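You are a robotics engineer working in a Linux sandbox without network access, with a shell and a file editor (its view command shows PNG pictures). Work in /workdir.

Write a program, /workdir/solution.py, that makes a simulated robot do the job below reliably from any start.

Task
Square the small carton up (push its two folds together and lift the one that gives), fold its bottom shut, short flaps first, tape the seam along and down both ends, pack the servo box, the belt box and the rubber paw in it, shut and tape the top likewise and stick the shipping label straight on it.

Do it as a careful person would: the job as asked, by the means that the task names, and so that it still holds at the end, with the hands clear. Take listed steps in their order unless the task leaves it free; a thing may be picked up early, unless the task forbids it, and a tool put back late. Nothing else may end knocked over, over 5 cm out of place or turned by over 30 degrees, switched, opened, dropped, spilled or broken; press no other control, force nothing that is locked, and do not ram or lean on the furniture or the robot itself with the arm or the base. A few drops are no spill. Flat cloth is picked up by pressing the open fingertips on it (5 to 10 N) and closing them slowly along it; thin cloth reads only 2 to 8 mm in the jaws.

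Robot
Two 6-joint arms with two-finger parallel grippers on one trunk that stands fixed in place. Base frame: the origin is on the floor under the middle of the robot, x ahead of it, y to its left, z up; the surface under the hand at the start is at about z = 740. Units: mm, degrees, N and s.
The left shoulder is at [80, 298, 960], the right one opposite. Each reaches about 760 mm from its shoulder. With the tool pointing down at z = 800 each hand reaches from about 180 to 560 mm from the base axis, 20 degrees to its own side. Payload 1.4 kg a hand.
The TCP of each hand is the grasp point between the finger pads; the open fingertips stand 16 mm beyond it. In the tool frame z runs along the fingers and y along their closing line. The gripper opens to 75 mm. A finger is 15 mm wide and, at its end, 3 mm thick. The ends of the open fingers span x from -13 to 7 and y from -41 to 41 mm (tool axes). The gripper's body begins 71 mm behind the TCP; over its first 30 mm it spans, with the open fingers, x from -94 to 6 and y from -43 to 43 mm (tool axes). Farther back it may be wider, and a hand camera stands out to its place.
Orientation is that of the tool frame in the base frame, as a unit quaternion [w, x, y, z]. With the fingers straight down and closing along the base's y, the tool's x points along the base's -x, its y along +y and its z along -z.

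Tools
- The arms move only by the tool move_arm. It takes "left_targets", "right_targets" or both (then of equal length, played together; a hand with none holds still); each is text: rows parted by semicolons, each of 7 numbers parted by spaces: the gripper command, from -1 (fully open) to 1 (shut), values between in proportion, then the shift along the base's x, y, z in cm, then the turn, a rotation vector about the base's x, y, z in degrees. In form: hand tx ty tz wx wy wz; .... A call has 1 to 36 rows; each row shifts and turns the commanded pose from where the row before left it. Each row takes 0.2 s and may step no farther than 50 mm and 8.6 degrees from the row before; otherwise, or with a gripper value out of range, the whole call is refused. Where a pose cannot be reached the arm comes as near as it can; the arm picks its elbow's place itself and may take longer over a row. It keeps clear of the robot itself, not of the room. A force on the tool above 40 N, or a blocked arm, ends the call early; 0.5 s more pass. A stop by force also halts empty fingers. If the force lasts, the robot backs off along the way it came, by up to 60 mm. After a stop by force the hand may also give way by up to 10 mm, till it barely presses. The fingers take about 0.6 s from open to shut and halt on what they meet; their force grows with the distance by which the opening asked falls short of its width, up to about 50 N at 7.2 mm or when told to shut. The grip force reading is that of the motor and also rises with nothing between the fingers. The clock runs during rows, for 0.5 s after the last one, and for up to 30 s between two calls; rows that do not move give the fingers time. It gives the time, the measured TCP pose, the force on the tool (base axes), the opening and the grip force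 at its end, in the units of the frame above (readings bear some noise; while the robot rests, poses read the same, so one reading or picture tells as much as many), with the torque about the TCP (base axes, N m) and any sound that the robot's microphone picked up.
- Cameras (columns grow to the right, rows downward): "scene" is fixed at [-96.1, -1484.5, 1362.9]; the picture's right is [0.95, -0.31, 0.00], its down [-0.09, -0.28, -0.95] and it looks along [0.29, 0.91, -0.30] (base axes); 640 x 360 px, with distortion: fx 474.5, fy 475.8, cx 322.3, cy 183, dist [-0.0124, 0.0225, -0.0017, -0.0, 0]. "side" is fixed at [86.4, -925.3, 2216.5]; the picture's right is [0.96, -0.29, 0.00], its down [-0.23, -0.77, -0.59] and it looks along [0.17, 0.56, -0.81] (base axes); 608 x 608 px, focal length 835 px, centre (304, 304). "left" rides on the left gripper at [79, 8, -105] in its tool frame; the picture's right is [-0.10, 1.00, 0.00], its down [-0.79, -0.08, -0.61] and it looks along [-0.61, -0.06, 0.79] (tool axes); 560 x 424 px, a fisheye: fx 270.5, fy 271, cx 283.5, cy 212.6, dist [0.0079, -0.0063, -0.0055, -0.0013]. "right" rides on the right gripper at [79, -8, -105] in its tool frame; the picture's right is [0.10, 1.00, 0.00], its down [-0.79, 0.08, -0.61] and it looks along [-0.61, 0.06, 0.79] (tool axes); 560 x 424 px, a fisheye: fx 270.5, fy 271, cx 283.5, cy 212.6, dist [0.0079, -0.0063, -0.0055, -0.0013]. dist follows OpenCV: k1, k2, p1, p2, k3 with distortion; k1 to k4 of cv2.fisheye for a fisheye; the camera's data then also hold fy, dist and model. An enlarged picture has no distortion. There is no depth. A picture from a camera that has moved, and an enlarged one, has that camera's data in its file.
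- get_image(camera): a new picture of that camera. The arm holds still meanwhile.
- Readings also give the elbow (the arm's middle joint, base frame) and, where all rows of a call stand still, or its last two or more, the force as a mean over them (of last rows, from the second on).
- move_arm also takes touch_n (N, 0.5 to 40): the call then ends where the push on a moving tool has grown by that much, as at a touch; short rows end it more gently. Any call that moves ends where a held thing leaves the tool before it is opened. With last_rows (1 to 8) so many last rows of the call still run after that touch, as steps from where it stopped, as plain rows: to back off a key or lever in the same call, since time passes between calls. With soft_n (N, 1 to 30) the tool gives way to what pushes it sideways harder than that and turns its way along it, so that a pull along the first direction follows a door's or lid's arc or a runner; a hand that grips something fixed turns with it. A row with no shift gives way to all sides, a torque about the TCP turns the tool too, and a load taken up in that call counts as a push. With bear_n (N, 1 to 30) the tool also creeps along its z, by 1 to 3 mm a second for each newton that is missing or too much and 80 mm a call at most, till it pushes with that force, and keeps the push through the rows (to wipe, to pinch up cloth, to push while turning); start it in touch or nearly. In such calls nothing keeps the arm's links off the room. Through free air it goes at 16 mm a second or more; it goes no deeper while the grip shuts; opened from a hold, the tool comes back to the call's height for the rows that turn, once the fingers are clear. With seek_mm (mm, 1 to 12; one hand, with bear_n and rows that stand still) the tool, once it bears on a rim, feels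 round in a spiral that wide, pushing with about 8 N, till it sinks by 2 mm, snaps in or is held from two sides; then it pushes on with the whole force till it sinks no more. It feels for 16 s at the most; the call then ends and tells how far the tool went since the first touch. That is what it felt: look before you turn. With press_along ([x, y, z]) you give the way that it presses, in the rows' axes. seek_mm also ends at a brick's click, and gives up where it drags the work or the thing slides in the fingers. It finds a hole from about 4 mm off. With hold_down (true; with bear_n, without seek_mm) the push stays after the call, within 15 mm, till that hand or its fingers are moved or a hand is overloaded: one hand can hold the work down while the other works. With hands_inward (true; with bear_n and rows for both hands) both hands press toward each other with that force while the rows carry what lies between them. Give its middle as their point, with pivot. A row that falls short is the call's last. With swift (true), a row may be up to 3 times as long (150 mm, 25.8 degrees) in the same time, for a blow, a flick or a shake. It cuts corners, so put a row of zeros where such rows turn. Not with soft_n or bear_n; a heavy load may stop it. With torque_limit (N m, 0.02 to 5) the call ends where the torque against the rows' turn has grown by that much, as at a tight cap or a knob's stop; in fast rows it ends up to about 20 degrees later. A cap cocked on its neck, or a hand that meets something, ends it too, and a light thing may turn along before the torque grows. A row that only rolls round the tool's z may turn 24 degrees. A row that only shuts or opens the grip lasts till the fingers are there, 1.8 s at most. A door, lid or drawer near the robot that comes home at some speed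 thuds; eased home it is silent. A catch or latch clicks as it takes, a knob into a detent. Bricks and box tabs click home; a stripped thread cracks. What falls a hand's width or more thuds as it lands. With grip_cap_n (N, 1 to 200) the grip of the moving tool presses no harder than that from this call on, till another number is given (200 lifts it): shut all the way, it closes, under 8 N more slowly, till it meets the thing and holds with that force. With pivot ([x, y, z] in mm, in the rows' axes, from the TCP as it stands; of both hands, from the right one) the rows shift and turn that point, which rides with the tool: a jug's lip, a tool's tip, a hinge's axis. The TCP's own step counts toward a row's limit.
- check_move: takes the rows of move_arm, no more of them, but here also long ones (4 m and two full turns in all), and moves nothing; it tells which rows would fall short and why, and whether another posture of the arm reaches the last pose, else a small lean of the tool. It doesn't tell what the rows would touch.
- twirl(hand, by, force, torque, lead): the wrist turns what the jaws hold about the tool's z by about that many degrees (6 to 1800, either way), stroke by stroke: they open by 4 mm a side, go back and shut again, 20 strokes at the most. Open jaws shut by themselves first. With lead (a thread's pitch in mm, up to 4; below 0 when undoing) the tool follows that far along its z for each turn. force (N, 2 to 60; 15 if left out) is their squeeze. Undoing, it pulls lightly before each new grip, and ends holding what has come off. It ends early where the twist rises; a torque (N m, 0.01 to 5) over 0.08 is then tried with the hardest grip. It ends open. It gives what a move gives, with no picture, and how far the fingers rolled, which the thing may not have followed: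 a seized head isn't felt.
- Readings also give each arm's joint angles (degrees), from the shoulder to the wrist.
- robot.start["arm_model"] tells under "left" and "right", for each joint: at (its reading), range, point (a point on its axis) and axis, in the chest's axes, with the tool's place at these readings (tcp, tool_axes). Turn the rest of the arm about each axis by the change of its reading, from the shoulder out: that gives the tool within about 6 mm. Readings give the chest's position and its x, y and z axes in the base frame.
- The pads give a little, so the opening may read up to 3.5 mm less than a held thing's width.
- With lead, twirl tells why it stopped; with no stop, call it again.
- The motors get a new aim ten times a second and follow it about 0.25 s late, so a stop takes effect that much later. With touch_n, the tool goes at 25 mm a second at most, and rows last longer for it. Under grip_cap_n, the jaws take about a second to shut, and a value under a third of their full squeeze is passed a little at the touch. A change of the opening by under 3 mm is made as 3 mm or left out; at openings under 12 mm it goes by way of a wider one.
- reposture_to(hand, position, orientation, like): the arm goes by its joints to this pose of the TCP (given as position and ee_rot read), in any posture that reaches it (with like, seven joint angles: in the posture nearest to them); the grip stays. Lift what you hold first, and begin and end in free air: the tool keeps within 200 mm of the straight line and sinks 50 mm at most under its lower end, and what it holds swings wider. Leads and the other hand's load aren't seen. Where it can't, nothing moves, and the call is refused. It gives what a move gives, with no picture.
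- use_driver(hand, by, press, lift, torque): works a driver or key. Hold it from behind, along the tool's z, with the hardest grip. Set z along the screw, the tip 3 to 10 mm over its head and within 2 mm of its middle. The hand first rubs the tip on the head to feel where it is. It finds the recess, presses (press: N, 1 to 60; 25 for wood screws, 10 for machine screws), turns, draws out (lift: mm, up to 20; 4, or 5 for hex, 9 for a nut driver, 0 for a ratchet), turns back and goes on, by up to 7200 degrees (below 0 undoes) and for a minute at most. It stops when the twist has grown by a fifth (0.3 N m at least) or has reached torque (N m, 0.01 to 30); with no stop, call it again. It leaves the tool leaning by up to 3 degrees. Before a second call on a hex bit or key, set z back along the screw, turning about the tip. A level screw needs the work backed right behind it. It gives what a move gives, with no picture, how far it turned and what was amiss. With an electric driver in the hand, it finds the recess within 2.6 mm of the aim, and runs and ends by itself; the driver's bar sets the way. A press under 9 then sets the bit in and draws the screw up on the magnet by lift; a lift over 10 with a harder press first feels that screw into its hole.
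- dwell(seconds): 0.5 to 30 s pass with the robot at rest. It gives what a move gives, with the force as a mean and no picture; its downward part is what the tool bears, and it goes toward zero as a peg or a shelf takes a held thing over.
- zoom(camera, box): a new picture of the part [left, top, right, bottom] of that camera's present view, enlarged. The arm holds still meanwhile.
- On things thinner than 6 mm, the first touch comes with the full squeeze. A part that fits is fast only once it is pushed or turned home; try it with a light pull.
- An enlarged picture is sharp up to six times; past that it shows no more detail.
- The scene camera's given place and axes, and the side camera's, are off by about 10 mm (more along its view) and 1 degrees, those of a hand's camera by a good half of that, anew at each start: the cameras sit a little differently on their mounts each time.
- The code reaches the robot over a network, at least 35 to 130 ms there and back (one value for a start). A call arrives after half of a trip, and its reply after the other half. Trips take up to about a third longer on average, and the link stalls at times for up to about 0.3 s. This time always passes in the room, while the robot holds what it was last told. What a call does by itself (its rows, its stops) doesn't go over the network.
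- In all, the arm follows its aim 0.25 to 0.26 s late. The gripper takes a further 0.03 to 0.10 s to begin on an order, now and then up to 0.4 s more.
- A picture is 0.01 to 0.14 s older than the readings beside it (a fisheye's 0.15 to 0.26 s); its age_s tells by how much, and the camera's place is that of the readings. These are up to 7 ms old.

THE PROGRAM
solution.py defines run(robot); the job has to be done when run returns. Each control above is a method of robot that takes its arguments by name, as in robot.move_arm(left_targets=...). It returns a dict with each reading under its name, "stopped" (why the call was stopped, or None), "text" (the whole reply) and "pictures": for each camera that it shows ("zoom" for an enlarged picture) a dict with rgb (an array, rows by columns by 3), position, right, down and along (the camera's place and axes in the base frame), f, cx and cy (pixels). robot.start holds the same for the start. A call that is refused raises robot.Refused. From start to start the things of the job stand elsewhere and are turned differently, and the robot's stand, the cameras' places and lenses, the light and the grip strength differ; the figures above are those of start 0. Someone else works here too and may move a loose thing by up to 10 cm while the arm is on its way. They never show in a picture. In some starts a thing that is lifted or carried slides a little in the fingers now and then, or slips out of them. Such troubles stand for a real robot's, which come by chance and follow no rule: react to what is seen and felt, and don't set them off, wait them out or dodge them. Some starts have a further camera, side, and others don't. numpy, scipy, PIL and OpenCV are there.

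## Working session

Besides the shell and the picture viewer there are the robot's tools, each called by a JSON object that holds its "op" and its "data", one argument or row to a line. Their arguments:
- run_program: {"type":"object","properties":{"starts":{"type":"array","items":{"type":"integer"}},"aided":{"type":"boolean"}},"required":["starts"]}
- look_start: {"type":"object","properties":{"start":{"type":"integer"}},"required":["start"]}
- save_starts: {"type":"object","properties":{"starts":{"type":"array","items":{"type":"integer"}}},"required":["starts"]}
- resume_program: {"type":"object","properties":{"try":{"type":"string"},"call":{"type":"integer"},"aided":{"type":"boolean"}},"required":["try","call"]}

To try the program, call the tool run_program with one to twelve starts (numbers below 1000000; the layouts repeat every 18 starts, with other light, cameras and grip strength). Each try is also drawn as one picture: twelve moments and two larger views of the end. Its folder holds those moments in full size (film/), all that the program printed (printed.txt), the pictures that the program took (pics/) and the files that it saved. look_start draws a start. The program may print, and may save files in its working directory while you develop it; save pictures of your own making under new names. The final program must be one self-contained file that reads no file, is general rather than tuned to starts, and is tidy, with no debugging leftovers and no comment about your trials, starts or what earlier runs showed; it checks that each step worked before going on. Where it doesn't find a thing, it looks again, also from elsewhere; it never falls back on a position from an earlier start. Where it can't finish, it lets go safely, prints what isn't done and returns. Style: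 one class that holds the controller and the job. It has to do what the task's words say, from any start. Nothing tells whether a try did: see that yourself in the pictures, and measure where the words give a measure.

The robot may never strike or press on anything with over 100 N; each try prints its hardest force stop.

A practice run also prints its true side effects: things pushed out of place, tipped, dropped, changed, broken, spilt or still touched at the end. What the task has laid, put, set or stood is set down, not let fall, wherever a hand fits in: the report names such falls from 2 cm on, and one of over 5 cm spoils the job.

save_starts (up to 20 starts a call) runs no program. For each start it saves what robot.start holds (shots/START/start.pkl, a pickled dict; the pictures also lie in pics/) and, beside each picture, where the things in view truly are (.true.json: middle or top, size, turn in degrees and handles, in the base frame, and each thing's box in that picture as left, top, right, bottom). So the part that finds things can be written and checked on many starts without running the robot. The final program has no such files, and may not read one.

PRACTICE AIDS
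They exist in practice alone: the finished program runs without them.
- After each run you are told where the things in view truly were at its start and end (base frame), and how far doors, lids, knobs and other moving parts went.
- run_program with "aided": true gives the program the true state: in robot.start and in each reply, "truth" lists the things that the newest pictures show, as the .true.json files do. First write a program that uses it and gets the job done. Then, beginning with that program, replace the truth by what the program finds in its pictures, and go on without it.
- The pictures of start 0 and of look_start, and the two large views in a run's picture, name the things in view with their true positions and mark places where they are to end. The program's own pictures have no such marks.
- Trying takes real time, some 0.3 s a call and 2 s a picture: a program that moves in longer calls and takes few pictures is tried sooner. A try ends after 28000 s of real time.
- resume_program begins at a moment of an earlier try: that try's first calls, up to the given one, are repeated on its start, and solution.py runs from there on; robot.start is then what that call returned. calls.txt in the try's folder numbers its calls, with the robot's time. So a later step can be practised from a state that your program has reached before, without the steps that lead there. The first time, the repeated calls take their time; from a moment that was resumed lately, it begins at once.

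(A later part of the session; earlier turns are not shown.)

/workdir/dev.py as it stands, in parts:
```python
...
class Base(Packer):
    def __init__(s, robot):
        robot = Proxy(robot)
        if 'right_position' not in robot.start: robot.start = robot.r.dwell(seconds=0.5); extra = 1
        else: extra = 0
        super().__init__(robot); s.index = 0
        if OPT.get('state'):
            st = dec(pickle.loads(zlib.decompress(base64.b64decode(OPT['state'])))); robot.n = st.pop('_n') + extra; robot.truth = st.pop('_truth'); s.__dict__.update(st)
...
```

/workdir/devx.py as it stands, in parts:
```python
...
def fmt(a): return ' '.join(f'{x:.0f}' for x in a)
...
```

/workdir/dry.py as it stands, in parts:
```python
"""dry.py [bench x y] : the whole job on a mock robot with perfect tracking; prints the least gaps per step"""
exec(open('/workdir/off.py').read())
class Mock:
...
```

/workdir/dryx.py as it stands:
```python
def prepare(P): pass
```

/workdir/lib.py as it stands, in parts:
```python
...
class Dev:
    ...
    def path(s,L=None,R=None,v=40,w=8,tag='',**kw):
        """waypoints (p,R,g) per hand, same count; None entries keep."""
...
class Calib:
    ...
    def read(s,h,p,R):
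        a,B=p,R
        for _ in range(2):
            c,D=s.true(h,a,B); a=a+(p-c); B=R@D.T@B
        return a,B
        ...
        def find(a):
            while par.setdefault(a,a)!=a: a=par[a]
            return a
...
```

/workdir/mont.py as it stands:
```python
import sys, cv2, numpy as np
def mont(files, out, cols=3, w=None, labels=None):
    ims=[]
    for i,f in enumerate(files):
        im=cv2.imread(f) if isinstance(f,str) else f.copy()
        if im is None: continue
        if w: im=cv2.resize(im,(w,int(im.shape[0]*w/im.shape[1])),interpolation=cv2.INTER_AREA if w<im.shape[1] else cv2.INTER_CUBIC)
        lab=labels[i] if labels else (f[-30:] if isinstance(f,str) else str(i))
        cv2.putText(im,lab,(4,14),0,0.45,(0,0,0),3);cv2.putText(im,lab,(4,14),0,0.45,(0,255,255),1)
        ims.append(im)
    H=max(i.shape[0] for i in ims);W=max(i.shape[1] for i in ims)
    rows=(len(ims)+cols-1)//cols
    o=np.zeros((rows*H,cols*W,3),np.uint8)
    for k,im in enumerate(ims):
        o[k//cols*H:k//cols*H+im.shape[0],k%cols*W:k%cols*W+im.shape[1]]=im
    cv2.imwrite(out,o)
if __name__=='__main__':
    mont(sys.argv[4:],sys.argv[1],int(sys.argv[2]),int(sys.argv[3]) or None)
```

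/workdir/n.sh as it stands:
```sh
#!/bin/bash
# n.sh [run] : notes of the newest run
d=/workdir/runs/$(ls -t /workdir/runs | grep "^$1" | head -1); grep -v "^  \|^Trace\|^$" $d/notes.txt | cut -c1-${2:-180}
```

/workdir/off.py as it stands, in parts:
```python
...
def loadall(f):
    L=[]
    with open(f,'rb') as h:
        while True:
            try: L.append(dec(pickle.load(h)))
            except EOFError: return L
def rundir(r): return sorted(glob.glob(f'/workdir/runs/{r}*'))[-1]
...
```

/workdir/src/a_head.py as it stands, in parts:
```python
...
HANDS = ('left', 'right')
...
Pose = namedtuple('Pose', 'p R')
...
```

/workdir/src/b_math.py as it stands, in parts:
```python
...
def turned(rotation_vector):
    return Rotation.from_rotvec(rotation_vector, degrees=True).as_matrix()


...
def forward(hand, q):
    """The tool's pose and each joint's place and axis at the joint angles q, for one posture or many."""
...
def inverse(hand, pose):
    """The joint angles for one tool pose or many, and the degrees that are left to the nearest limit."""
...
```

```bash
cd /workdir && python3 dry.py 430 -115 8 | grep -n "arms" | cut -c1-230 | head -20; sed -n 60,80p dry.py | cut -c1-220; sed -n 479,520p lib.py | cut -c1-240
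```

```text
1:   8 28 roll r [ 447 -129  922] q[ 23 -16 123   5  67 -23] arms 31
2:   8 29 roll r [ 424 -110  922] q[ 41 -22 132  -1  86 -28] arms 6
3:   8 30 roll r [399 -89 922] q[ 59 -22 137 -10 105 -34] arms 7
4:   8 31 roll r [376 -70 922] q[ 72 -16 139 -20 120 -38] arms 13
5:   8 32 roll r [361 -57 922] q[ 77 -13 138 -23 125 -39] arms 22
6:   8 33 roll r [353 -51 922] q[ 79 -12 137 -23 127 -39] arms 28
7:   8 34 roll r [350 -48 926] q[ 79 -14 134 -25 132 -47] arms 31
8:   8 38 roll r [337 -37 898] q[ 82  -8 137 -30 137 -48] arms 41
9:   8 41 roll r [337 -37 862] q[ 79  -8 142 -35 134 -44] arms 39
10:[ 430. -115.] 3:arms 35 rlean -4 | 4:rlean -4 | 5:rlean -2 | 6:llean -2 rlean -14 | 8:arms 6
        except RuntimeError as e:
            tb=[f.name for f in traceback.extract_tb(e.__traceback__)][-4:]; bad.append(f'{i} FAIL {e} {tb}'); break
        w=flag(P.stats)
        if w: bad.append(f'{i}:{w}')
        if verbose: print(i,name,P.robot.n-n,'calls',round((P.robot.rows-r)/5),'s',P.stats.get('pics',0),'pics',w)
        if i in show:
            for k,(f,a,st) in enumerate(P.trace):
                if flag(st): print('  ',i,k,f,*[f"{h[0]} {p.astype(int)} q{q.astype(int)}" for h,(p,q) in a.items() if h[0] in [w[0] for w in flag(st).split()] or 'arms' in flag(st)],flag(st))
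        if show and i>=max(show): break
    print(P.bench,' | '.join(bad))
if __name__=='__main__':
    if len(sys.argv)>1 and sys.argv[1]=='all':
        for b in eval(sys.argv[2]): go(setup(b),False)
    else: go(setup(tuple(map(float,sys.argv[1:3])) or (415,-70)),len(sys.argv)<4,list(map(int,sys.argv[3:])))
def tape(d,B,H,G,look):
    g=Gun(d,x=-42); R=G.R@g.Rg
    RL=best('left',B.p(-60,0,H+55),B.d(0.7,0,-1),B.d(0,1,0),B.d(-1,0,0))
    d.jpath(R=[(G.p(*g.GP+V(-10,0,150)),R,-0.6)],L=[(*within('left',B.p(-40,0,H+80),RL),-1)]); d.go('right',G.p(*g.GP+V(-10,0,45))); d.go('right',G.p(*g.GP),v=10); d.settle('right',G.p(*g.GP),R,1)
    d.grip('right',1,tag='grip')
    d.path(R=[g.wp(G.p(*RO+V(0,0,z)),G.R,w=w) for z,w in ((5,1),(130,1))],v=15)
    f=Follow(d,gain=0.4)
    for z,N,gg in ((47,0,-1),(30,6,-1),(15,10,-0.6),(5,13,0),(1,15,0.2)):
        d.g['left']=gg; f.step({'left':(B.p(-40,0,H+z),RL,-N*Z)})
    look('t0',B.p(0,0,H)); B=mid2(d,B); t=B.d(-1,0,0)
    d.jpath(R=[g.wp(B.p(170,-130,H+60),g.Q(t,0)),g.wp(B.p(150,0,H-25),g.Q(t,0))],v=30,w=5); d.pic('right','g3')
    def go(x,z,lam,F=0,a=0,v=10,gain=0.5,drag=0):
        z+=H-175; n=B.d(cosd(a),0,sind(a)); d.path(R=[g.wp(B.p(x,0,z),g.Q(t,lam),-F*n+drag*B.d(-sind(a),0,cosd(a)))],v=v,w=4); g.learn(gain,np.eye(3)-np.outer(n,n)*(F>0))
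        print(f'  {x:.0f} {z:.0f} {lam} F{F}',np.round(B.inv(g.now()[0])).astype(int),d.last.get('heard') or '')
    go(145,145,-5,gain=0.7); go(135,145,-5); go(130,145,-5,gain=0.3); b0=g.bias.copy()
    for F in (3,5,6,7):
        go(120,145,-5,F,v=5)
        if d.last.get('heard'): break
    go(118,158,-5,F+1,v=5,drag=2); go(118,167,-5,F+1,v=5,drag=2); go(118,170,-5,2,v=5,gain=0); g.bias=b0.copy(); go(114,187,-5,v=5,gain=0,drag=1); go(96,187,-5,v=5,gain=0.3,a=90,drag=1)
    go(94,182,-5,9,90,v=5,drag=1); go(75,182,-5,9,90,v=5,drag=2); look('t1',B.p(113,0,H-25),40); d.pic('left','g4l')
    R2=best('left',B.p(-60,55,H+55),B.d(0.45,-0.8,-1),B.d(0,1,0),B.d(-1,0,0))
    d.path(L=[within('left',B.p(-45,0,H+20),RL),(*within('left',B.p(-60,55,H+25),R2),1)],v=15); f.bias['left']*=0
    for z,N in ((10,0),(1,8),(1,14)): f.step({'left':(B.p(-60,55,H+z),R2,-N*Z)})
    for x,lam in ((50,8),(22,20),(-8,32),(-40,42),(-70,50),(-90,52),(-100,52)): go(x,182,lam,9,90,v=8,drag=2)
    g.bias=b0.copy(); go(-104,186,52,v=5,gain=0); go(-130,186,52,v=5,gain=0.3,a=90,drag=1); go(-132,160,52,v=5,a=180,drag=1,gain=0.3); go(-128,158,52,v=5,a=180,drag=1,gain=0.3)
    for F in (3,5,6,7):
        go(-122,157,52,F,180,v=5,drag=1)
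        if d.last.get('heard'): break
    go(-122,142,52,F+1,180,v=5,drag=2); go(-122,122,52,F+1,180,v=5,drag=2); look('t3',B.p(-90,0,H),55)
    for lam in (47,42,37,32,27,22):
        go(-122,122,lam,3,180,v=5)
        if 'snap' in str(d.last.get('heard')): break
    go(-150,130,lam); go(-160,220,lam)
    d.path(L=[within('left',B.p(-60,65,H+25),R2),within('left',B.p(-60,120,H+65),R2)],v=15)
    d.jpath(R=[g.wp(B.p(100,-150,H+85),g.Q(t,0))],v=30,w=5)
    d.jpath(R=[g.wp(G.p(*RO+V(0,0,130)),G.R)],v=30,w=5); d.path(R=[g.wp(G.p(*RO+V(0,0,25)),G.R)],v=15); g.learn(0.8); d.path(R=[g.wp(G.p(*RO+V(0,0,4)),G.R),g.wp(G.p(*RO),G.R,w=0)],v=5)
    d.grip('right',-1); d.by('right',V(-30,0,120)); look('t6',B.p(0,0,H),70)
```

{"op": "resume_program", "data": {
  "try": "060_start2",
  "call": 181,
  "aided": true
}}

```text
start 2: the program ran to its end; ended at 857 s after 256 calls; force stops 0; side effects: none; picture: runs/064_start2/film.png
truly, at the start (base frame, mm): small carton middle [511.0, -93.0, 742.0], turned -179.0 degrees; servo box middle [440.0, 171.0, 764.0], turned 150.0 degrees; small carton inside top [510.0, -51.0, 818.0], turned -179.0 degrees; belt box middle [352.0, 130.0, 761.0], turned 145.0 degrees; rubber paw middle [352.0, 226.0, 764.0], turned -33.0 degrees; shipping label middle [552.0, 205.0, 815.0], turned -90.0 degrees; small carton back wall middle [361.0, -97.0, 751.0], turned to 178.0 degrees (shut 90.0, open 0.0); small carton right top flap middle [328.0, -180.0, 744.0], turned to -0.0 degrees (shut 90.0, open 0.0); small carton back top flap middle [363.0, -183.0, 751.0], turned to 0.0 degrees (shut 90.0, open 0.0); small carton right bottom flap middle [324.0, -15.0, 744.0], turned to -0.0 degrees (shut 90.0, open 0.0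); small carton back bottom flap middle [359.0, -10.0, 751.0], turned to 0.0 degrees (shut 90.0, open 0.0); small carton front top flap middle [513.0, -179.0, 742.0], turned to 0.0 degrees (shut 90.0, open 0.0); small carton front bottom flap middle [509.0, -7.0, 742.0], turned to 0.0 degrees (shut 90.0, open 0.0); small carton left wall middle [546.0, -92.0, 748.0], turned to 2.0 degrees (shut 90.0, open 0.0); small carton left top flap middle [548.0, -175.0, 748.0], turned to 0.0 degrees (shut 90.0, open 0.0); small carton left bottom flap middle [544.0, -10.0, 748.0], turned to 0.0 degrees (shut 90.0, open 0.0)
truly, at the end (base frame, mm): small carton middle [565.0, -140.0, 864.0], turned 4.0 degrees; servo box middle [437.0, 175.0, 764.0], turned 149.0 degrees; small carton inside top [559.0, -63.0, 906.0], turned 4.0 degrees; belt box middle [349.0, 136.0, 761.0], turned 145.0 degrees; rubber paw middle [349.0, 232.0, 764.0], turned -33.0 degrees; shipping label middle [552.0, 205.0, 815.0], turned -90.0 degrees; small carton front bottom flap middle [562.0, -102.0, 912.0], turned to 90.3 degrees (shut 90.0, open 0.0); small carton left bottom flap middle [489.0, -70.0, 903.0], turned to 97.8 degrees (shut 90.0, open 0.0); small carton back bottom flap middle [563.0, -24.0, 911.0], turned to 90.4 degrees (shut 90.0, open 0.0); small carton left wall middle [451.0, -71.0, 864.0], turned to 87.4 degrees (shut 90.0, open 0.0); small carton right bottom flap middle [637.0, -57.0, 902.0], turned to 99.1 degrees (shut 90.0, open 0.0); small carton back wall middle [561.0, 13.0, 864.0], turned to 92.6 degrees (shut 90.0, open 0.0); small carton right wall middle [674.0, -56.0, 864.0], turned to 87.4 degrees (shut 90.0, open 0.0); small carton front top flap middle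 [564.0, -139.0, 778.0], turned to 2.0 degrees (shut 90.0, open 0.0); small carton left top flap middle [451.0, -71.0, 781.0], turned to 0.1 degrees (shut 90.0, open 0.0); label feeder middle [578.0, 205.0, 777.0], turned -90.0 degrees
truly, parts that move: small carton back wall turns from 90 (shut) to 0 (open) degrees: 178 at the start, 77.9 to 178 on the way, 92.6 at the end; small carton right top flap turns from 90 (shut) to 0 (open) degrees: -0 at the start, -0 to 4 on the way, 3.9 at the end; small carton back top flap turns from 90 (shut) to 0 (open) degrees: 0 at the start, -21.6 to 3.5 on the way, -7.9 at the end; small carton right bottom flap turns from 90 (shut) to 0 (open) degrees: -0 at the start, -0 to 170.9 on the way, 99.1 at the end; small carton back bottom flap turns from 90 (shut) to 0 (open) degrees: 0 at the start, -12.9 to 90.6 on the way, 90.4 at the end; small carton front top flap turns from 90 (shut) to 0 (open) degrees: 0 at the start, -0.8 to 3.2 on the way, 2 at the end; small carton front bottom flap turns from 90 (shut) to 0 (open) degrees: 0 at the start, -17.6 to 90.5 on the way, 90.3 at the end; small carton left wall turns from 90 (shut) to 0 (open) degrees: 2 at the start, 2 to 102.1 on the way, 87.4 at the end
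a move ended early: out of reach; looking again
a move ended early: out of reach; looking again
while letting go: a move ended early: out of reach
the tape gun is not to be seen; looking again
a move ended early: stopped in row 2 (left hand): the arm was blocked (hand on something outside); the commanded pose is now the measured one; looking again
Could not tape the bottom: 3 tries did not do it. Not done: tape the bottom.
```

```bash
cd /workdir && ./n.sh 064 | cut -c1-170 | head -60; grep -h "FAILED" -B3 runs/064_start2/moves.txt | cut -c1-160
```

```text
== 6 fold the short flaps of the bottom call 181 t 387.7 cpu 0
211   carton 0.26 guess 428 -113 -40 90 48 4 -5 -5 fit 434 -119 -48 93 50 3 -4 -2 true 431 -130 -50 93 49 2 -5 -2 z 864 2.2s
>> 0 3 l -113 -21 161 F -0 -1 0 | r 112 -23 222 F 4 2 -0 | wall 93 b 49 4 -5 -2 t 0 0 0 1 [377.0, -184.0, 864.0] -50.0 90
>> 0 17 l -112 -20 159 F -7 1 -0 | r 98 -29 223 F 7 2 3 | wall 93 b 49 15 -5 -2 t 0 0 0 1 [375.0, -185.0, 865.0] -51.0 90
>> 0 31 l -112 -20 159 F -3 0 2 | r 87 -29 220 F 8 4 2 | wall 93 b 49 26 -5 -2 t 0 0 0 1 [375.0, -184.0, 865.0] -51.0 90
>> 0 45 l -115 -20 156 F -7 1 -0 | r 70 -33 211 F 4 -1 -0 | wall 93 b 49 43 -5 -2 t 0 0 0 1 [371.0, -183.0, 865.0] -52.0 90
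>> 0 59 l -118 -19 156 F -1 -1 2 | r 64 -35 205 F 2 -5 0 | wall 91 b 49 49 -5 -2 t 0 0 0 1 [366.0, -180.0, 864.0] -53.0 90
>> 0 73 l -118 -20 156 F -4 0 1 | r 56 -34 193 F 2 -4 2 | wall 91 b 49 64 -5 -2 t 0 0 0 1 [366.0, -180.0, 864.0] -53.0 90
>> 0 87 l -118 -20 155 F -4 -0 -0 | r 50 -33 176 F 4 3 4 | wall 91 b 49 83 -5 -2 t 0 0 0 1 [366.0, -180.0, 864.0] -53.0 90
237   carton 0.29 guess 434 -119 -48 93 50 48 -4 -2 fit 427 -120 -51 91 51 47 -4 -2 true 424 -131 -53 90 49 46 -5 -1 z 864 2.2s
260   carton 0.29 guess 427 -120 -51 91 98 98 -4 -2 fit 424 -121 -51 90 98 102 -4 -2 true 422 -131 -53 90 98 100 -5 -1 z 864 2.3s
261 s6 wall 90 b 98 100 -5 -1 t 0 0 1 0 [360.0, -177.0, 864.0] -53.0 90
== 7 fold the long flaps of the bottom call 261 t 529.6 cpu 8
268   carton 0.29 guess 424 -121 -51 90 98 102 -4 -2 fit 424 -120 -51 90 98 101 -4 -2 true 422 -131 -53 90 98 100 -5 -1 z 864 2.2s
290   carton 0.31 guess 424 -120 -51 90 98 101 -4 48 fit 420 -125 -49 87 96 101 2 48 true 418 -136 -51 87 98 100 2 48 z 864 2.2s
>> 0 2 l 3 81 156 F 4 3 2 | r -0 -78 230 F 2 2 2 | wall 87 b 98 100 2 48 t 0 0 2 0 [355.0, -184.0, 864.0] -51.0 90
>> 0 16 l 4 77 156 F -5 5 -1 | r 1 -63 230 F 0 -7 1 | wall 87 b 98 100 14 48 t 0 0 2 0 [356.0, -187.0, 866.0] -49.0 91
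>> 0 30 l 4 77 157 F 7 8 1 | r -0 -51 226 F 2 -4 4 | wall 87 b 98 100 27 48 t 0 0 2 0 [356.0, -187.0, 866.0] -49.0 91
>> 0 45 l 2 78 156 F 5 5 -1 | r -1 -40 216 F 1 -6 4 | wall 87 b 98 100 40 48 t 0 0 2 1 [357.0, -186.0, 864.0] -49.0 90
>> 0 59 l -4 78 156 F -1 3 -2 | r -3 -28 203 F -1 -5 4 | wall 87 b 98 100 56 48 t 0 0 0 1 [357.0, -186.0, 864.0] -47.0 90
>> 0 73 l -4 79 158 F -1 3 -2 | r -4 -21 190 F 1 -4 6 | wall 87 b 98 100 70 48 t 0 0 0 1 [358.0, -186.0, 864.0] -47.0 90
>> 0 87 l 3 81 172 F -4 -0 -1 | r -4 -16 177 F 1 -2 6 | wall 87 b 98 100 85 48 t 0 0 -1 2 [359.0, -185.0, 864.0] -47.0 90
315   carton 0.31 guess 420 -125 -49 87 96 101 48 48 fit 421 -120 -45 87 96 101 49 49 true 418 -131 -47 87 98 100 47 48 z 864 2.2s
316 s7 wall 87 b 98 100 47 48 t 0 0 0 1 [360.0, -181.0, 864.0] -47.0 90
== 8 tape the bottom call 316 t 624.2 cpu 16
327   carton 0.23 guess 421 -120 -45 87 90 90 90 90 fit 416 -117 -46 88 90 88 92 89 true 417 -131 -47 87 98 99 90 90 z 864 1.7s
329   gun True 475 -596 30 ([458.0, -608.0, 769.0], 28.0, 0)
337   in hand [0.8 0.  3. ] [ 0.  -0.8  0. ] False
382   carton 0.07 guess 416 -117 -46 88 90 88 92 89 fit 416 -117 -46 88 90 88 92 89 true 537 -6 7 87 98 99 90 90 z 864 2.3s
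386   carton 0.12 guess 416 -117 -46 88 90 88 92 89 fit 569 30 -51 95 50 90 90 96 true 537 -6 7 87 98 99 90 90 z 864 6.6s
398   carton 0.13 guess 569 30 -51 95 90 90 90 90 fit 561 14 -49 79 94 93 93 89 true 541 -8 6 87 98 99 90 91 z 864 1.7s
400   gun False 475 -596 30 ([421.0, -252.0, 1220.0], 101.0, 69)
402   gun False 475 -596 30 ([421.0, -252.0, 1220.0], 101.0, 69)
404   gun False 475 -596 30 ([421.0, -252.0, 1220.0], 101.0, 69)
406   gun False 475 -596 30 ([421.0, -252.0, 1220.0], 101.0, 69)
413   carton 0.13 guess 561 14 -49 79 94 93 93 89 fit 550 33 -42 86 94 94 95 93 true 535 3 10 87 98 99 90 90 z 864 2.2s
430   carton 0.11 guess 550 33 -42 86 94 94 95 93 fit 550 33 -42 86 94 94 95 93 true 563 -63 4 87 98 99 90 90 z 864 2.3s
434   carton 0.28 guess 550 33 -42 86 94 94 95 93 fit 561 -47 6 87 93 97 80 96 true 563 -63 4 87 98 99 90 90 z 864 6.8s
RuntimeError: 3 tries did not do it
435 s8 wall 87 b 98 99 90 90 t 0 4 2 -8 [565.0, -140.0, 864.0] 4.0 90
end call 437 t 857.4 cpu 42
371 run_tape | r at 340 -32 862 miss -8 4 0 lag 6 1 -4 0 1 2 F -1 2 -7 w 21.8 
372 run_tape | r at 339 -34 862 miss -7 6 1 lag 5 0 -3 1 1 2 F -2 2 -6 w 21.8 
373 run_tape | r at 340 -31 864 miss -8 3 -2 lag 4 -1 -4 1 1 2 F -3 3 -6 w 21.8 snap
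374 FAILED a move ended early: out of reach
--
420 press_shut | l at 509 68 904 miss 13 -7 41 lag 25 -25 25 0 0 0 F -5 5 17 w 74.6 
421 press_shut | l at 505 49 897 miss 16 12 34 lag 25 -20 25 0 0 0 F -7 5 22 w 60.1 
422 press_shut | l at 499 45 889 miss 23 16 31 lag 25 -14 25 0 0 0 F -6 3 30 w 38.6 
423 FAILED a move ended early: stopped in row 2 (left hand): the arm was blocked (hand on something outside); the commanded pose is now the measured one
```

```bash
cd /workdir
cat > c.py <<'E'
"""c.py RUN N.. : replies of calls"""
exec(open('/workdir/off.py').read())
C={c['n']:c for c in loadall(rundir(sys.argv[1])+'/calls.pk')}
for n in sys.argv[2:]:
    c=C[int(n)]; r=c['reply']; t=r['text']; print(n,c['name'],{k:(len(v.split(';')) if isinstance(v,str) else v) for k,v in c['args'].items()},t[:t.find('time')][:420].replace('\n',' '),*[f"{h[0]} {r[h+'_position']} q {r[h+'_joint angles']}" for h in HANDS if h+'_position' in r])
E
python3 c.py 064 373 374 375 376 377; awk '$1>=318 && $1<=380' runs/064_start2/moves.txt | cut -c1-120
```

```text
373 move_arm {'right_targets': 4}  l [415.0, -39.7, 925.9] q [32.6, 50.2, 0.0, 50.7, 66.2, 49.9, -21.4] r [293.4, 28.0, 1027.7] q [72.0, -8.3, 0.0, 135.0, -19.0, 128.7, -28.6]
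374 move_arm {'right_targets': 15}  l [415.2, -39.4, 925.9] q [32.5, 50.2, 0.0, 50.7, 66.2, 49.9, -21.4] r [263.4, 48.7, 1076.5] q [78.2, -7.7, 0.0, 118.6, 4.3, 133.1, -25.7]
375 move_arm {'right_targets': 36}  l [415.1, -39.4, 925.9] q [32.5, 50.2, 0.0, 50.7, 66.2, 49.8, -21.4] r [442.5, -267.8, 1252.1] q [10.0, 20.8, 0.0, 18.7, 92.0, 112.5, 45.4]
376 move_arm {'left_targets': 1, 'grip_cap_n': 200}  l [411.0, -40.1, 930.1] q [32.5, 49.7, 0.0, 51.3, 66.4, 48.7, -20.8] r [442.5, -267.9, 1252.1] q [10.0, 20.8, 0.0, 18.7, 92.0, 112.5, 45.4]
377 move_arm {'left_targets': 8}  l [415.6, 2.0, 962.9] q [29.6, 47.8, 0.0, 45.0, 78.7, 53.5, -26.1] r [442.5, -267.9, 1252.1] q [10.0, 20.8, 0.0, 18.6, 92.0, 112.5, 45.4]
318 press_shut | l at 394 -92 972 miss -1 1 5 lag -1 1 4 0 0 0 F 2 -1 0 w 75.0 
319 press_shut | l at 394 -92 972 miss -0 1 5 lag -1 1 8 0 0 0 F -0 1 -1 w 75.0 
320 press_shut | l at 394 -92 978 miss -1 1 -0 lag -2 2 8 0 0 0 F -1 2 -2 w 75.0 
321 press_shut | l at 393 -90 962 miss 1 -1 1 lag -1 1 8 0 0 0 F 2 -3 1 w 75.0 
322 press_shut | l at 388 -84 938 miss 6 -6 7 lag 1 -1 11 0 0 0 F 2 -0 5 w 75.0 
323 press_shut | l at 387 -83 929 miss 6 -8 2 lag 4 -4 12 0 0 0 F 0 0 8 w 59.9 
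324 press_shut | l at 387 -83 913 miss 7 -8 8 lag 6 -7 15 0 0 0 F -2 2 9 w 37.4 
325 press_shut | l at 386 -84 912 miss 7 -7 5 lag 9 -10 17 0 0 0 F -2 3 14 w 30.8 
330 take_gun | r at 449 -630 812 miss -2 0 -8 lag -2 0 -6 -0 1 -1 F -0 -0 1 w 62.4 
331 take_gun | r at 446 -630 805 miss 0 1 -1 lag -2 1 -7 -0 1 -1 F 2 -3 0 w 62.4 
332 take_gun | r at 447 -631 762 miss -1 1 -0 lag -2 2 -7 -0 1 -1 F 0 -0 1 w 62.4 
334 once | r at 445 -627 866 miss 2 -3 16 lag -2 2 -7 -0 1 -1 F -0 -1 -7 w 21.8 
338 run_tape | r at 515 -224 884 miss -0 1 1 lag -0 1 1 0 -0 0 F 2 -1 -5 w 21.8 
339 run_tape | r at 508 -216 886 miss 0 1 -0 lag 0 2 1 1 -0 0 F 4 -1 -3 w 21.8 
340 run_tape | r at 505 -213 886 miss -1 2 -0 lag -0 2 0 1 -0 0 F 3 -1 -4 w 21.8 
341 stick | r at 503 -208 886 miss -6 4 -1 lag -1 2 0 1 0 0 F 1 -2 -4 w 21.8 
342 stick | r at 503 -207 888 miss -5 3 -2 lag -1 2 -1 1 1 0 F 0 -2 -6 w 21.8 rip
343 run_tape | r at 502 -206 901 miss -6 3 -2 lag -2 1 -2 1 1 0 F 3 -4 -6 w 21.8 rip
344 run_tape | r at 452 -162 921 miss 44 -40 -13 lag -0 2 -9 -2 -2 -2 F 1 2 -3 w 21.8 rip
345 run_tape | r at 484 -179 920 miss 12 -24 -9 lag -0 2 -9 -2 -2 -2 F 2 -1 1 w 21.8 rip
346 run_tape | r at 497 -198 933 miss -4 -2 -5 lag -0 2 0 -2 -2 -2 F 1 0 -3 w 21.8 
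347 run_tape | r at 475 -179 929 miss 6 -8 -2 lag 2 0 0 -1 -2 -2 F 2 -2 -3 w 21.8 
348 run_tape | r at 466 -182 919 miss 14 -4 4 lag 9 -2 0 -1 -2 -1 F 0 1 4 w 21.8 
349 run_tape | r at 463 -168 918 miss 4 -3 4 lag 11 -4 0 -0 -2 -1 F 2 -1 4 w 21.8 rip
350 withdraw | l at 386 -84 932 miss 0 -0 3 lag 0 0 0 0 0 0 F -2 3 -2 w 30.4 
351 hold_flap | l at 414 -37 939 miss 1 1 2 lag 0 0 0 0 0 0 F -8 3 -2 w 0.0 
352 hold_flap | l at 414 -37 922 miss 1 1 3 lag 0 1 1 0 0 0 F 5 -3 1 w 0.0 
353 hold_flap | l at 414 -34 913 miss 1 -2 3 lag 0 -0 3 0 0 0 F 1 0 9 w 0.0 
354 hold_flap | l at 413 -34 912 miss 1 -2 5 lag 1 -1 5 0 0 0 F -4 2 11 w 0.0 
355 run_tape | r at 447 -148 918 miss 3 -5 5 lag 12 -6 0 -1 -3 -1 F 3 -1 5 w 21.8 rip
356 run_tape | r at 433 -131 918 miss -3 -2 5 lag 11 -7 0 -1 -2 -1 F 1 -0 6 w 21.8 rip
357 run_tape | r at 413 -109 919 miss -3 -3 4 lag 10 -8 0 -1 -2 -1 F 3 1 5 w 21.8 rip
358 run_tape | r at 393 -88 921 miss -5 0 2 lag 7 -8 0 -1 -1 -1 F 2 -0 4 w 21.8 rip
359 run_tape | r at 371 -67 921 miss -3 1 1 lag 6 -8 0 -1 -1 -1 F 1 -2 4 w 21.8 rip
360 run_tape | r at 357 -55 921 miss -4 3 1 lag 4 -6 0 -0 -1 -1 F 0 -3 3 w 21.8 rip
361 run_tape | r at 347 -44 922 miss -0 -0 1 lag 4 -6 0 -0 -0 -1 F 0 0 4 w 21.8 rip
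362 run_tape | r at 342 -40 928 miss 2 -1 -2 lag -0 2 0 -0 -0 -1 F 1 -2 -5 w 21.8 
363 run_tape | r at 323 -10 931 miss 4 -12 -4 lag 1 -1 -1 -1 -0 -1 F 1 -2 -5 w 21.8 
364 run_tape | r at 323 -17 905 miss 2 -4 -4 lag 2 -2 -2 -1 -0 -0 F -0 -0 -2 w 21.8 
365 run_tape | r at 326 -22 896 miss 2 -1 2 lag 2 -3 -1 -1 -0 -0 F -1 2 -4 w 21.8 
366 stick | r at 333 -38 898 miss -1 10 -1 lag 4 -1 -2 0 0 1 F -1 6 -4 w 21.8 
367 stick | r at 336 -37 898 miss -4 9 -0 lag 5 0 -2 1 0 1 F -3 3 -4 w 21.8 
368 stick | r at 337 -37 898 miss -6 9 -1 lag 6 1 -2 1 1 2 F -3 7 -3 w 21.8 rip
369 run_tape | r at 339 -36 885 miss -7 8 -3 lag 6 1 -3 0 1 2 F -5 4 -2 w 21.8 rip
370 run_tape | r at 338 -37 863 miss -6 9 -1 lag 7 1 -4 0 1 2 F -3 2 -2 w 21.8 rip
371 run_tape | r at 340 -32 862 miss -8 4 0 lag 6 1 -4 0 1 2 F -1 2 -7 w 21.8 
372 run_tape | r at 339 -34 862 miss -7 6 1 lag 5 0 -3 1 1 2 F -2 2 -6 w 21.8 
373 run_tape | r at 340 -31 864 miss -8 3 -2 lag 4 -1 -4 1 1 2 F -3 3 -6 w 21.8 snap
374 FAILED a move ended early: out of reach
377 withdraw | l at 413 8 949 miss 4 -20 63 lag 0 0 0 0 0 0 F -3 1 -2 w 16.0 
```

```bash
cd /workdir && sed -i 's|t\[:t.find(.time.)\]\[:420\].replace(.\\n., .)|" / ".join(l for l in t.split("\\n") if not l.startswith(("left_","right_","time","chest")))[:500]|' c.py && grep -c startswith c.py; python3 - <<'E'
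exec(open('/workdir/off.py').read())
C={c['n']:c for c in loadall(rundir('064')+'/calls.pk')}
for n in (374,375,377): print(n,[l for l in C[n]['reply']['text'].split('\n') if not l.startswith(('left_','right_','time','chest'))])
E
```

```text
0
374 ['right hand out of reach, approached as far as the arm can: row 13 (row 13: the arm would meet the other arm; short by 7.0 mm and 0.0 degrees)', "right joints allow a turn about the tool's z of: [0.0, -40.0]", 'the left forearm leant on something, up to 6 N']
375 ['right hand out of reach, approached as far as the arm can: row 36 (row 36: joint 4 at its end (1 is at the shoulder); short by 6.0 mm and 2.0 degrees)', "right joints allow a turn about the tool's z of: [70.0, 0.0]"]
377 ["left joints allow a turn about the tool's z of: [90.0, -150.0]"]
```

```bash
cd /workdir && cat > c.py <<'E'
"""c.py RUN [N..] : remarks in the replies of calls"""
exec(open('/workdir/off.py').read())
for d in sorted(glob.glob(f'/workdir/runs/{sys.argv[1]}*')):
  for c in loadall(d+'/calls.pk'):
    r=c['reply']; L=[l for l in r.get('text','').split('\n') if l and not l.startswith(('left_','right_','time','chest','heard')) and 'joints allow' not in l]
    if c['name'] in ('move_arm','dwell') and (str(c['n']) in sys.argv[2:] or L and len(sys.argv)==2): print(os.path.basename(d)[:3],c['n'],c['tag'][:14],' / '.join(L)[:200],*[f"{h[0]} {r[h+'_position']} q {fmt(r[h+'_joint angles'])}" for h in HANDS if len(sys.argv)>2])
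E
for r in 058 059 064; do python3 c.py $r; done | head -40
```

```text
059 125 stand it on it left hand out of reach, approached as far as the arm can: row 18 (row 18: the arm would meet the robot's body; short by 7.0 mm and 0.0 degrees)
064 262 fold the long  left hand out of reach, approached as far as the arm can: row 16 (row 16: the arm can't take that pose from this posture; short by 7.0 mm and 3.0 degrees)
064 374 tape the botto right hand out of reach, approached as far as the arm can: row 13 (row 13: the arm would meet the other arm; short by 7.0 mm and 0.0 degrees) / the left forearm leant on something, up to 6 N
064 375 tape the botto right hand out of reach, approached as far as the arm can: row 36 (row 36: joint 4 at its end (1 is at the shoulder); short by 6.0 mm and 2.0 degrees)
064 423 tape the botto stops so far: 1 / stopped in row 2 (left hand): the arm was blocked (hand on something outside); the commanded pose is now the measured one
064 424 tape the botto stops so far: 1
064 425 tape the botto stops so far: 1
064 426 tape the botto stops so far: 1
064 427 tape the botto stops so far: 1
064 429 tape the botto stops so far: 1
064 431 tape the botto stops so far: 1
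064 433 tape the botto stops so far: 1
064 436 tape the botto stops so far: 1
064 437 tape the botto stops so far: 1
```

```bash
cd /workdir && python3 c.py 064 260 262 263 264; python3 - <<'E'
exec(open('/workdir/off.py').read())
C={c['n']:c for c in loadall(rundir('064')+'/calls.pk')}
print(fmt(C[258-1]['reply']['left_joint angles']))
st=loadall(rundir('064')+'/state_7.pk')[0]; p,R=st['order']['left']
for row in C[262]['args']['left_targets'].split(';'):
    a=np.array(row.split(),float); p=p+a[1:4]*10; R=turned(a[4:])@R; q,m=inverse('left',Pose(p,R)); print(fmt(p),'q',fmt(q),f'{m:.0f}')
E
```

```text
064 262 fold the long  left hand out of reach, approached as far as the arm can: row 16 (row 16: the arm can't take that pose from this posture; short by 7.0 mm and 3.0 degrees) l [491.9, -63.6, 1052.2] q 38 53 0 16 70 81 -10 r [318.4, -184.4, 1134.9] q 39 -12 0 86 79 101 -68
064 263 fold the long   l [491.8, -63.4, 1051.5] q 38 53 0 16 70 81 -10 r [318.4, -184.4, 1134.9] q 39 -12 0 86 79 101 -68
064 264 fold the long   l [491.8, -63.4, 1051.4] q 38 53 0 16 70 81 -10 r [318.5, -184.5, 1135.1] q 39 -12 0 86 79 101 -68
29 18 0 60 75 64 67
369 6 1119 q 29 19 60 74 65 61 14
376 2 1114 q 30 21 58 73 66 56 15
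384 -3 1108 q 31 23 55 72 67 51 16
392 -7 1103 q 31 25 53 72 68 46 16
400 -12 1097 q 32 27 51 71 70 41 17
409 -16 1091 q 32 29 49 70 71 37 18
417 -21 1086 q 33 31 46 70 72 32 18
426 -25 1080 q 34 33 44 69 73 27 19
435 -30 1074 q 34 35 42 68 74 22 20
443 -35 1069 q 35 37 40 67 76 17 18
452 -39 1063 q 36 39 38 67 77 12 16
461 -44 1058 q 36 41 35 66 78 7 14
470 -49 1053 q 37 44 33 65 79 2 11
478 -55 1048 q 38 46 31 65 80 -3 9
487 -60 1044 q 38 48 29 64 81 -8 7
495 -66 1039 q 39 50 26 63 83 -13 5
495 -66 1039 q 39 50 26 63 83 -13 5
495 -66 1039 q 39 50 26 63 83 -13 5
```

```bash
cd /workdir && python3 - <<'E'
exec(open('/workdir/off.py').read())
for run in ('064','058'):
  C=[c for c in loadall(rundir(run)+'/calls.pk') if c['name']=='move_arm']
  for h in HANDS:
    q=np.array([c['reply'][h+'_joint angles'] for c in C])[:,[0,1,3,4,5,6]]; p=np.array([c['reply'][h+'_position'] for c in C])
    d=forward(h,q)[0].p-p; print(run,h,d.mean(0),d.std(0),np.abs(d).max(0))
# commanded vs measured in free travel
st=loadall(rundir('064')+'/state_6.pk')[0]; O={h:list(st['order'][h]) for h in HANDS}
for c in loadall(rundir('064')+'/calls.pk'):
    if c['name']!='move_arm' or c['n']>262: continue
    for h in HANDS:
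        t=c['args'].get(h+'_targets')
        if not t: continue
        for row in t.split(';'):
            a=np.array(row.split(),float); O[h][0]=O[h][0]+a[1:4]*10; O[h][1]=turned(a[4:])@O[h][1]
        if len(t.split(';'))>7: q=inverse(h,Pose(*O[h]))[0]; print(c['n'],h[0],fmt(q),'|',fmt(np.array(c['reply'][h+'_joint angles'])[[0,1,3,4,5,6]]-q),'|',fmt(c['reply'][h+'_position']-O[h][0]))
E
```

```text
064 left [-0. -0. -0.] [0.2 0.2 0.3] [0.6 0.7 0.8]
064 right [-0. -0. -0.] [0.2 0.2 0.3] [0.4 0.6 0.8]
058 left [-0. -0. -0.] [0.2 0.2 0.3] [0.6 0.8 0.7]
058 right [-0. -0.  0.] [0.3 0.2 0.2] [0.6 0.8 0.5]
182 l 44 43 39 60 89 1 | -0 1 -4 2 -1 -0 | 2 -1 11
183 r 6 14 85 72 67 51 | 0 1 -2 1 1 -1 | 2 -0 2
191 l 58 26 59 84 108 103 | 0 1 -2 0 1 -0 | 4 -4 4
192 r 4 39 41 84 71 -46 | 0 0 -1 1 -0 0 | 1 1 3
208 l 28 19 58 78 64 67 | 0 1 -2 1 1 1 | 3 -4 5
210 r 42 -15 87 79 103 -69 | -1 0 -0 -1 -1 -1 | 5 2 0
212 l 55 27 61 81 107 93 | -0 -0 -3 1 -0 -1 | 2 -2 13
213 r 3 37 42 86 71 -41 | 0 -0 -1 -0 1 -0 | 2 1 4
214 l 54 26 86 56 107 93 | -0 -1 -1 1 0 -1 | 2 -2 13
214 r 3 41 47 83 72 -41 | 0 0 -2 0 0 0 | 4 1 6
233 l 54 27 61 81 107 93 | -0 0 -2 0 0 -1 | 2 -2 5
233 r 7 31 53 84 71 -38 | 0 1 -1 0 0 0 | 3 2 -4
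234 l 29 15 65 72 65 72 | 0 1 -2 1 1 1 | 3 -4 3
236 r 35 -13 86 78 97 -68 | -1 1 -1 -0 -1 -1 | 6 0 -0
238 l 53 35 49 81 103 87 | 0 -1 -2 0 0 -0 | 1 -2 12
239 r 6 31 56 83 72 -33 | 0 0 -1 0 1 -1 | 1 0 3
257 l 29 17 62 74 64 66 | 0 1 -2 1 1 1 | 4 -4 4
259 r 40 -13 87 79 102 -67 | -1 1 -1 -0 -2 -1 | 6 1 1
262 l 39 50 26 63 83 -13 | -1 4 -10 6 -2 3 | -3 2 13
```

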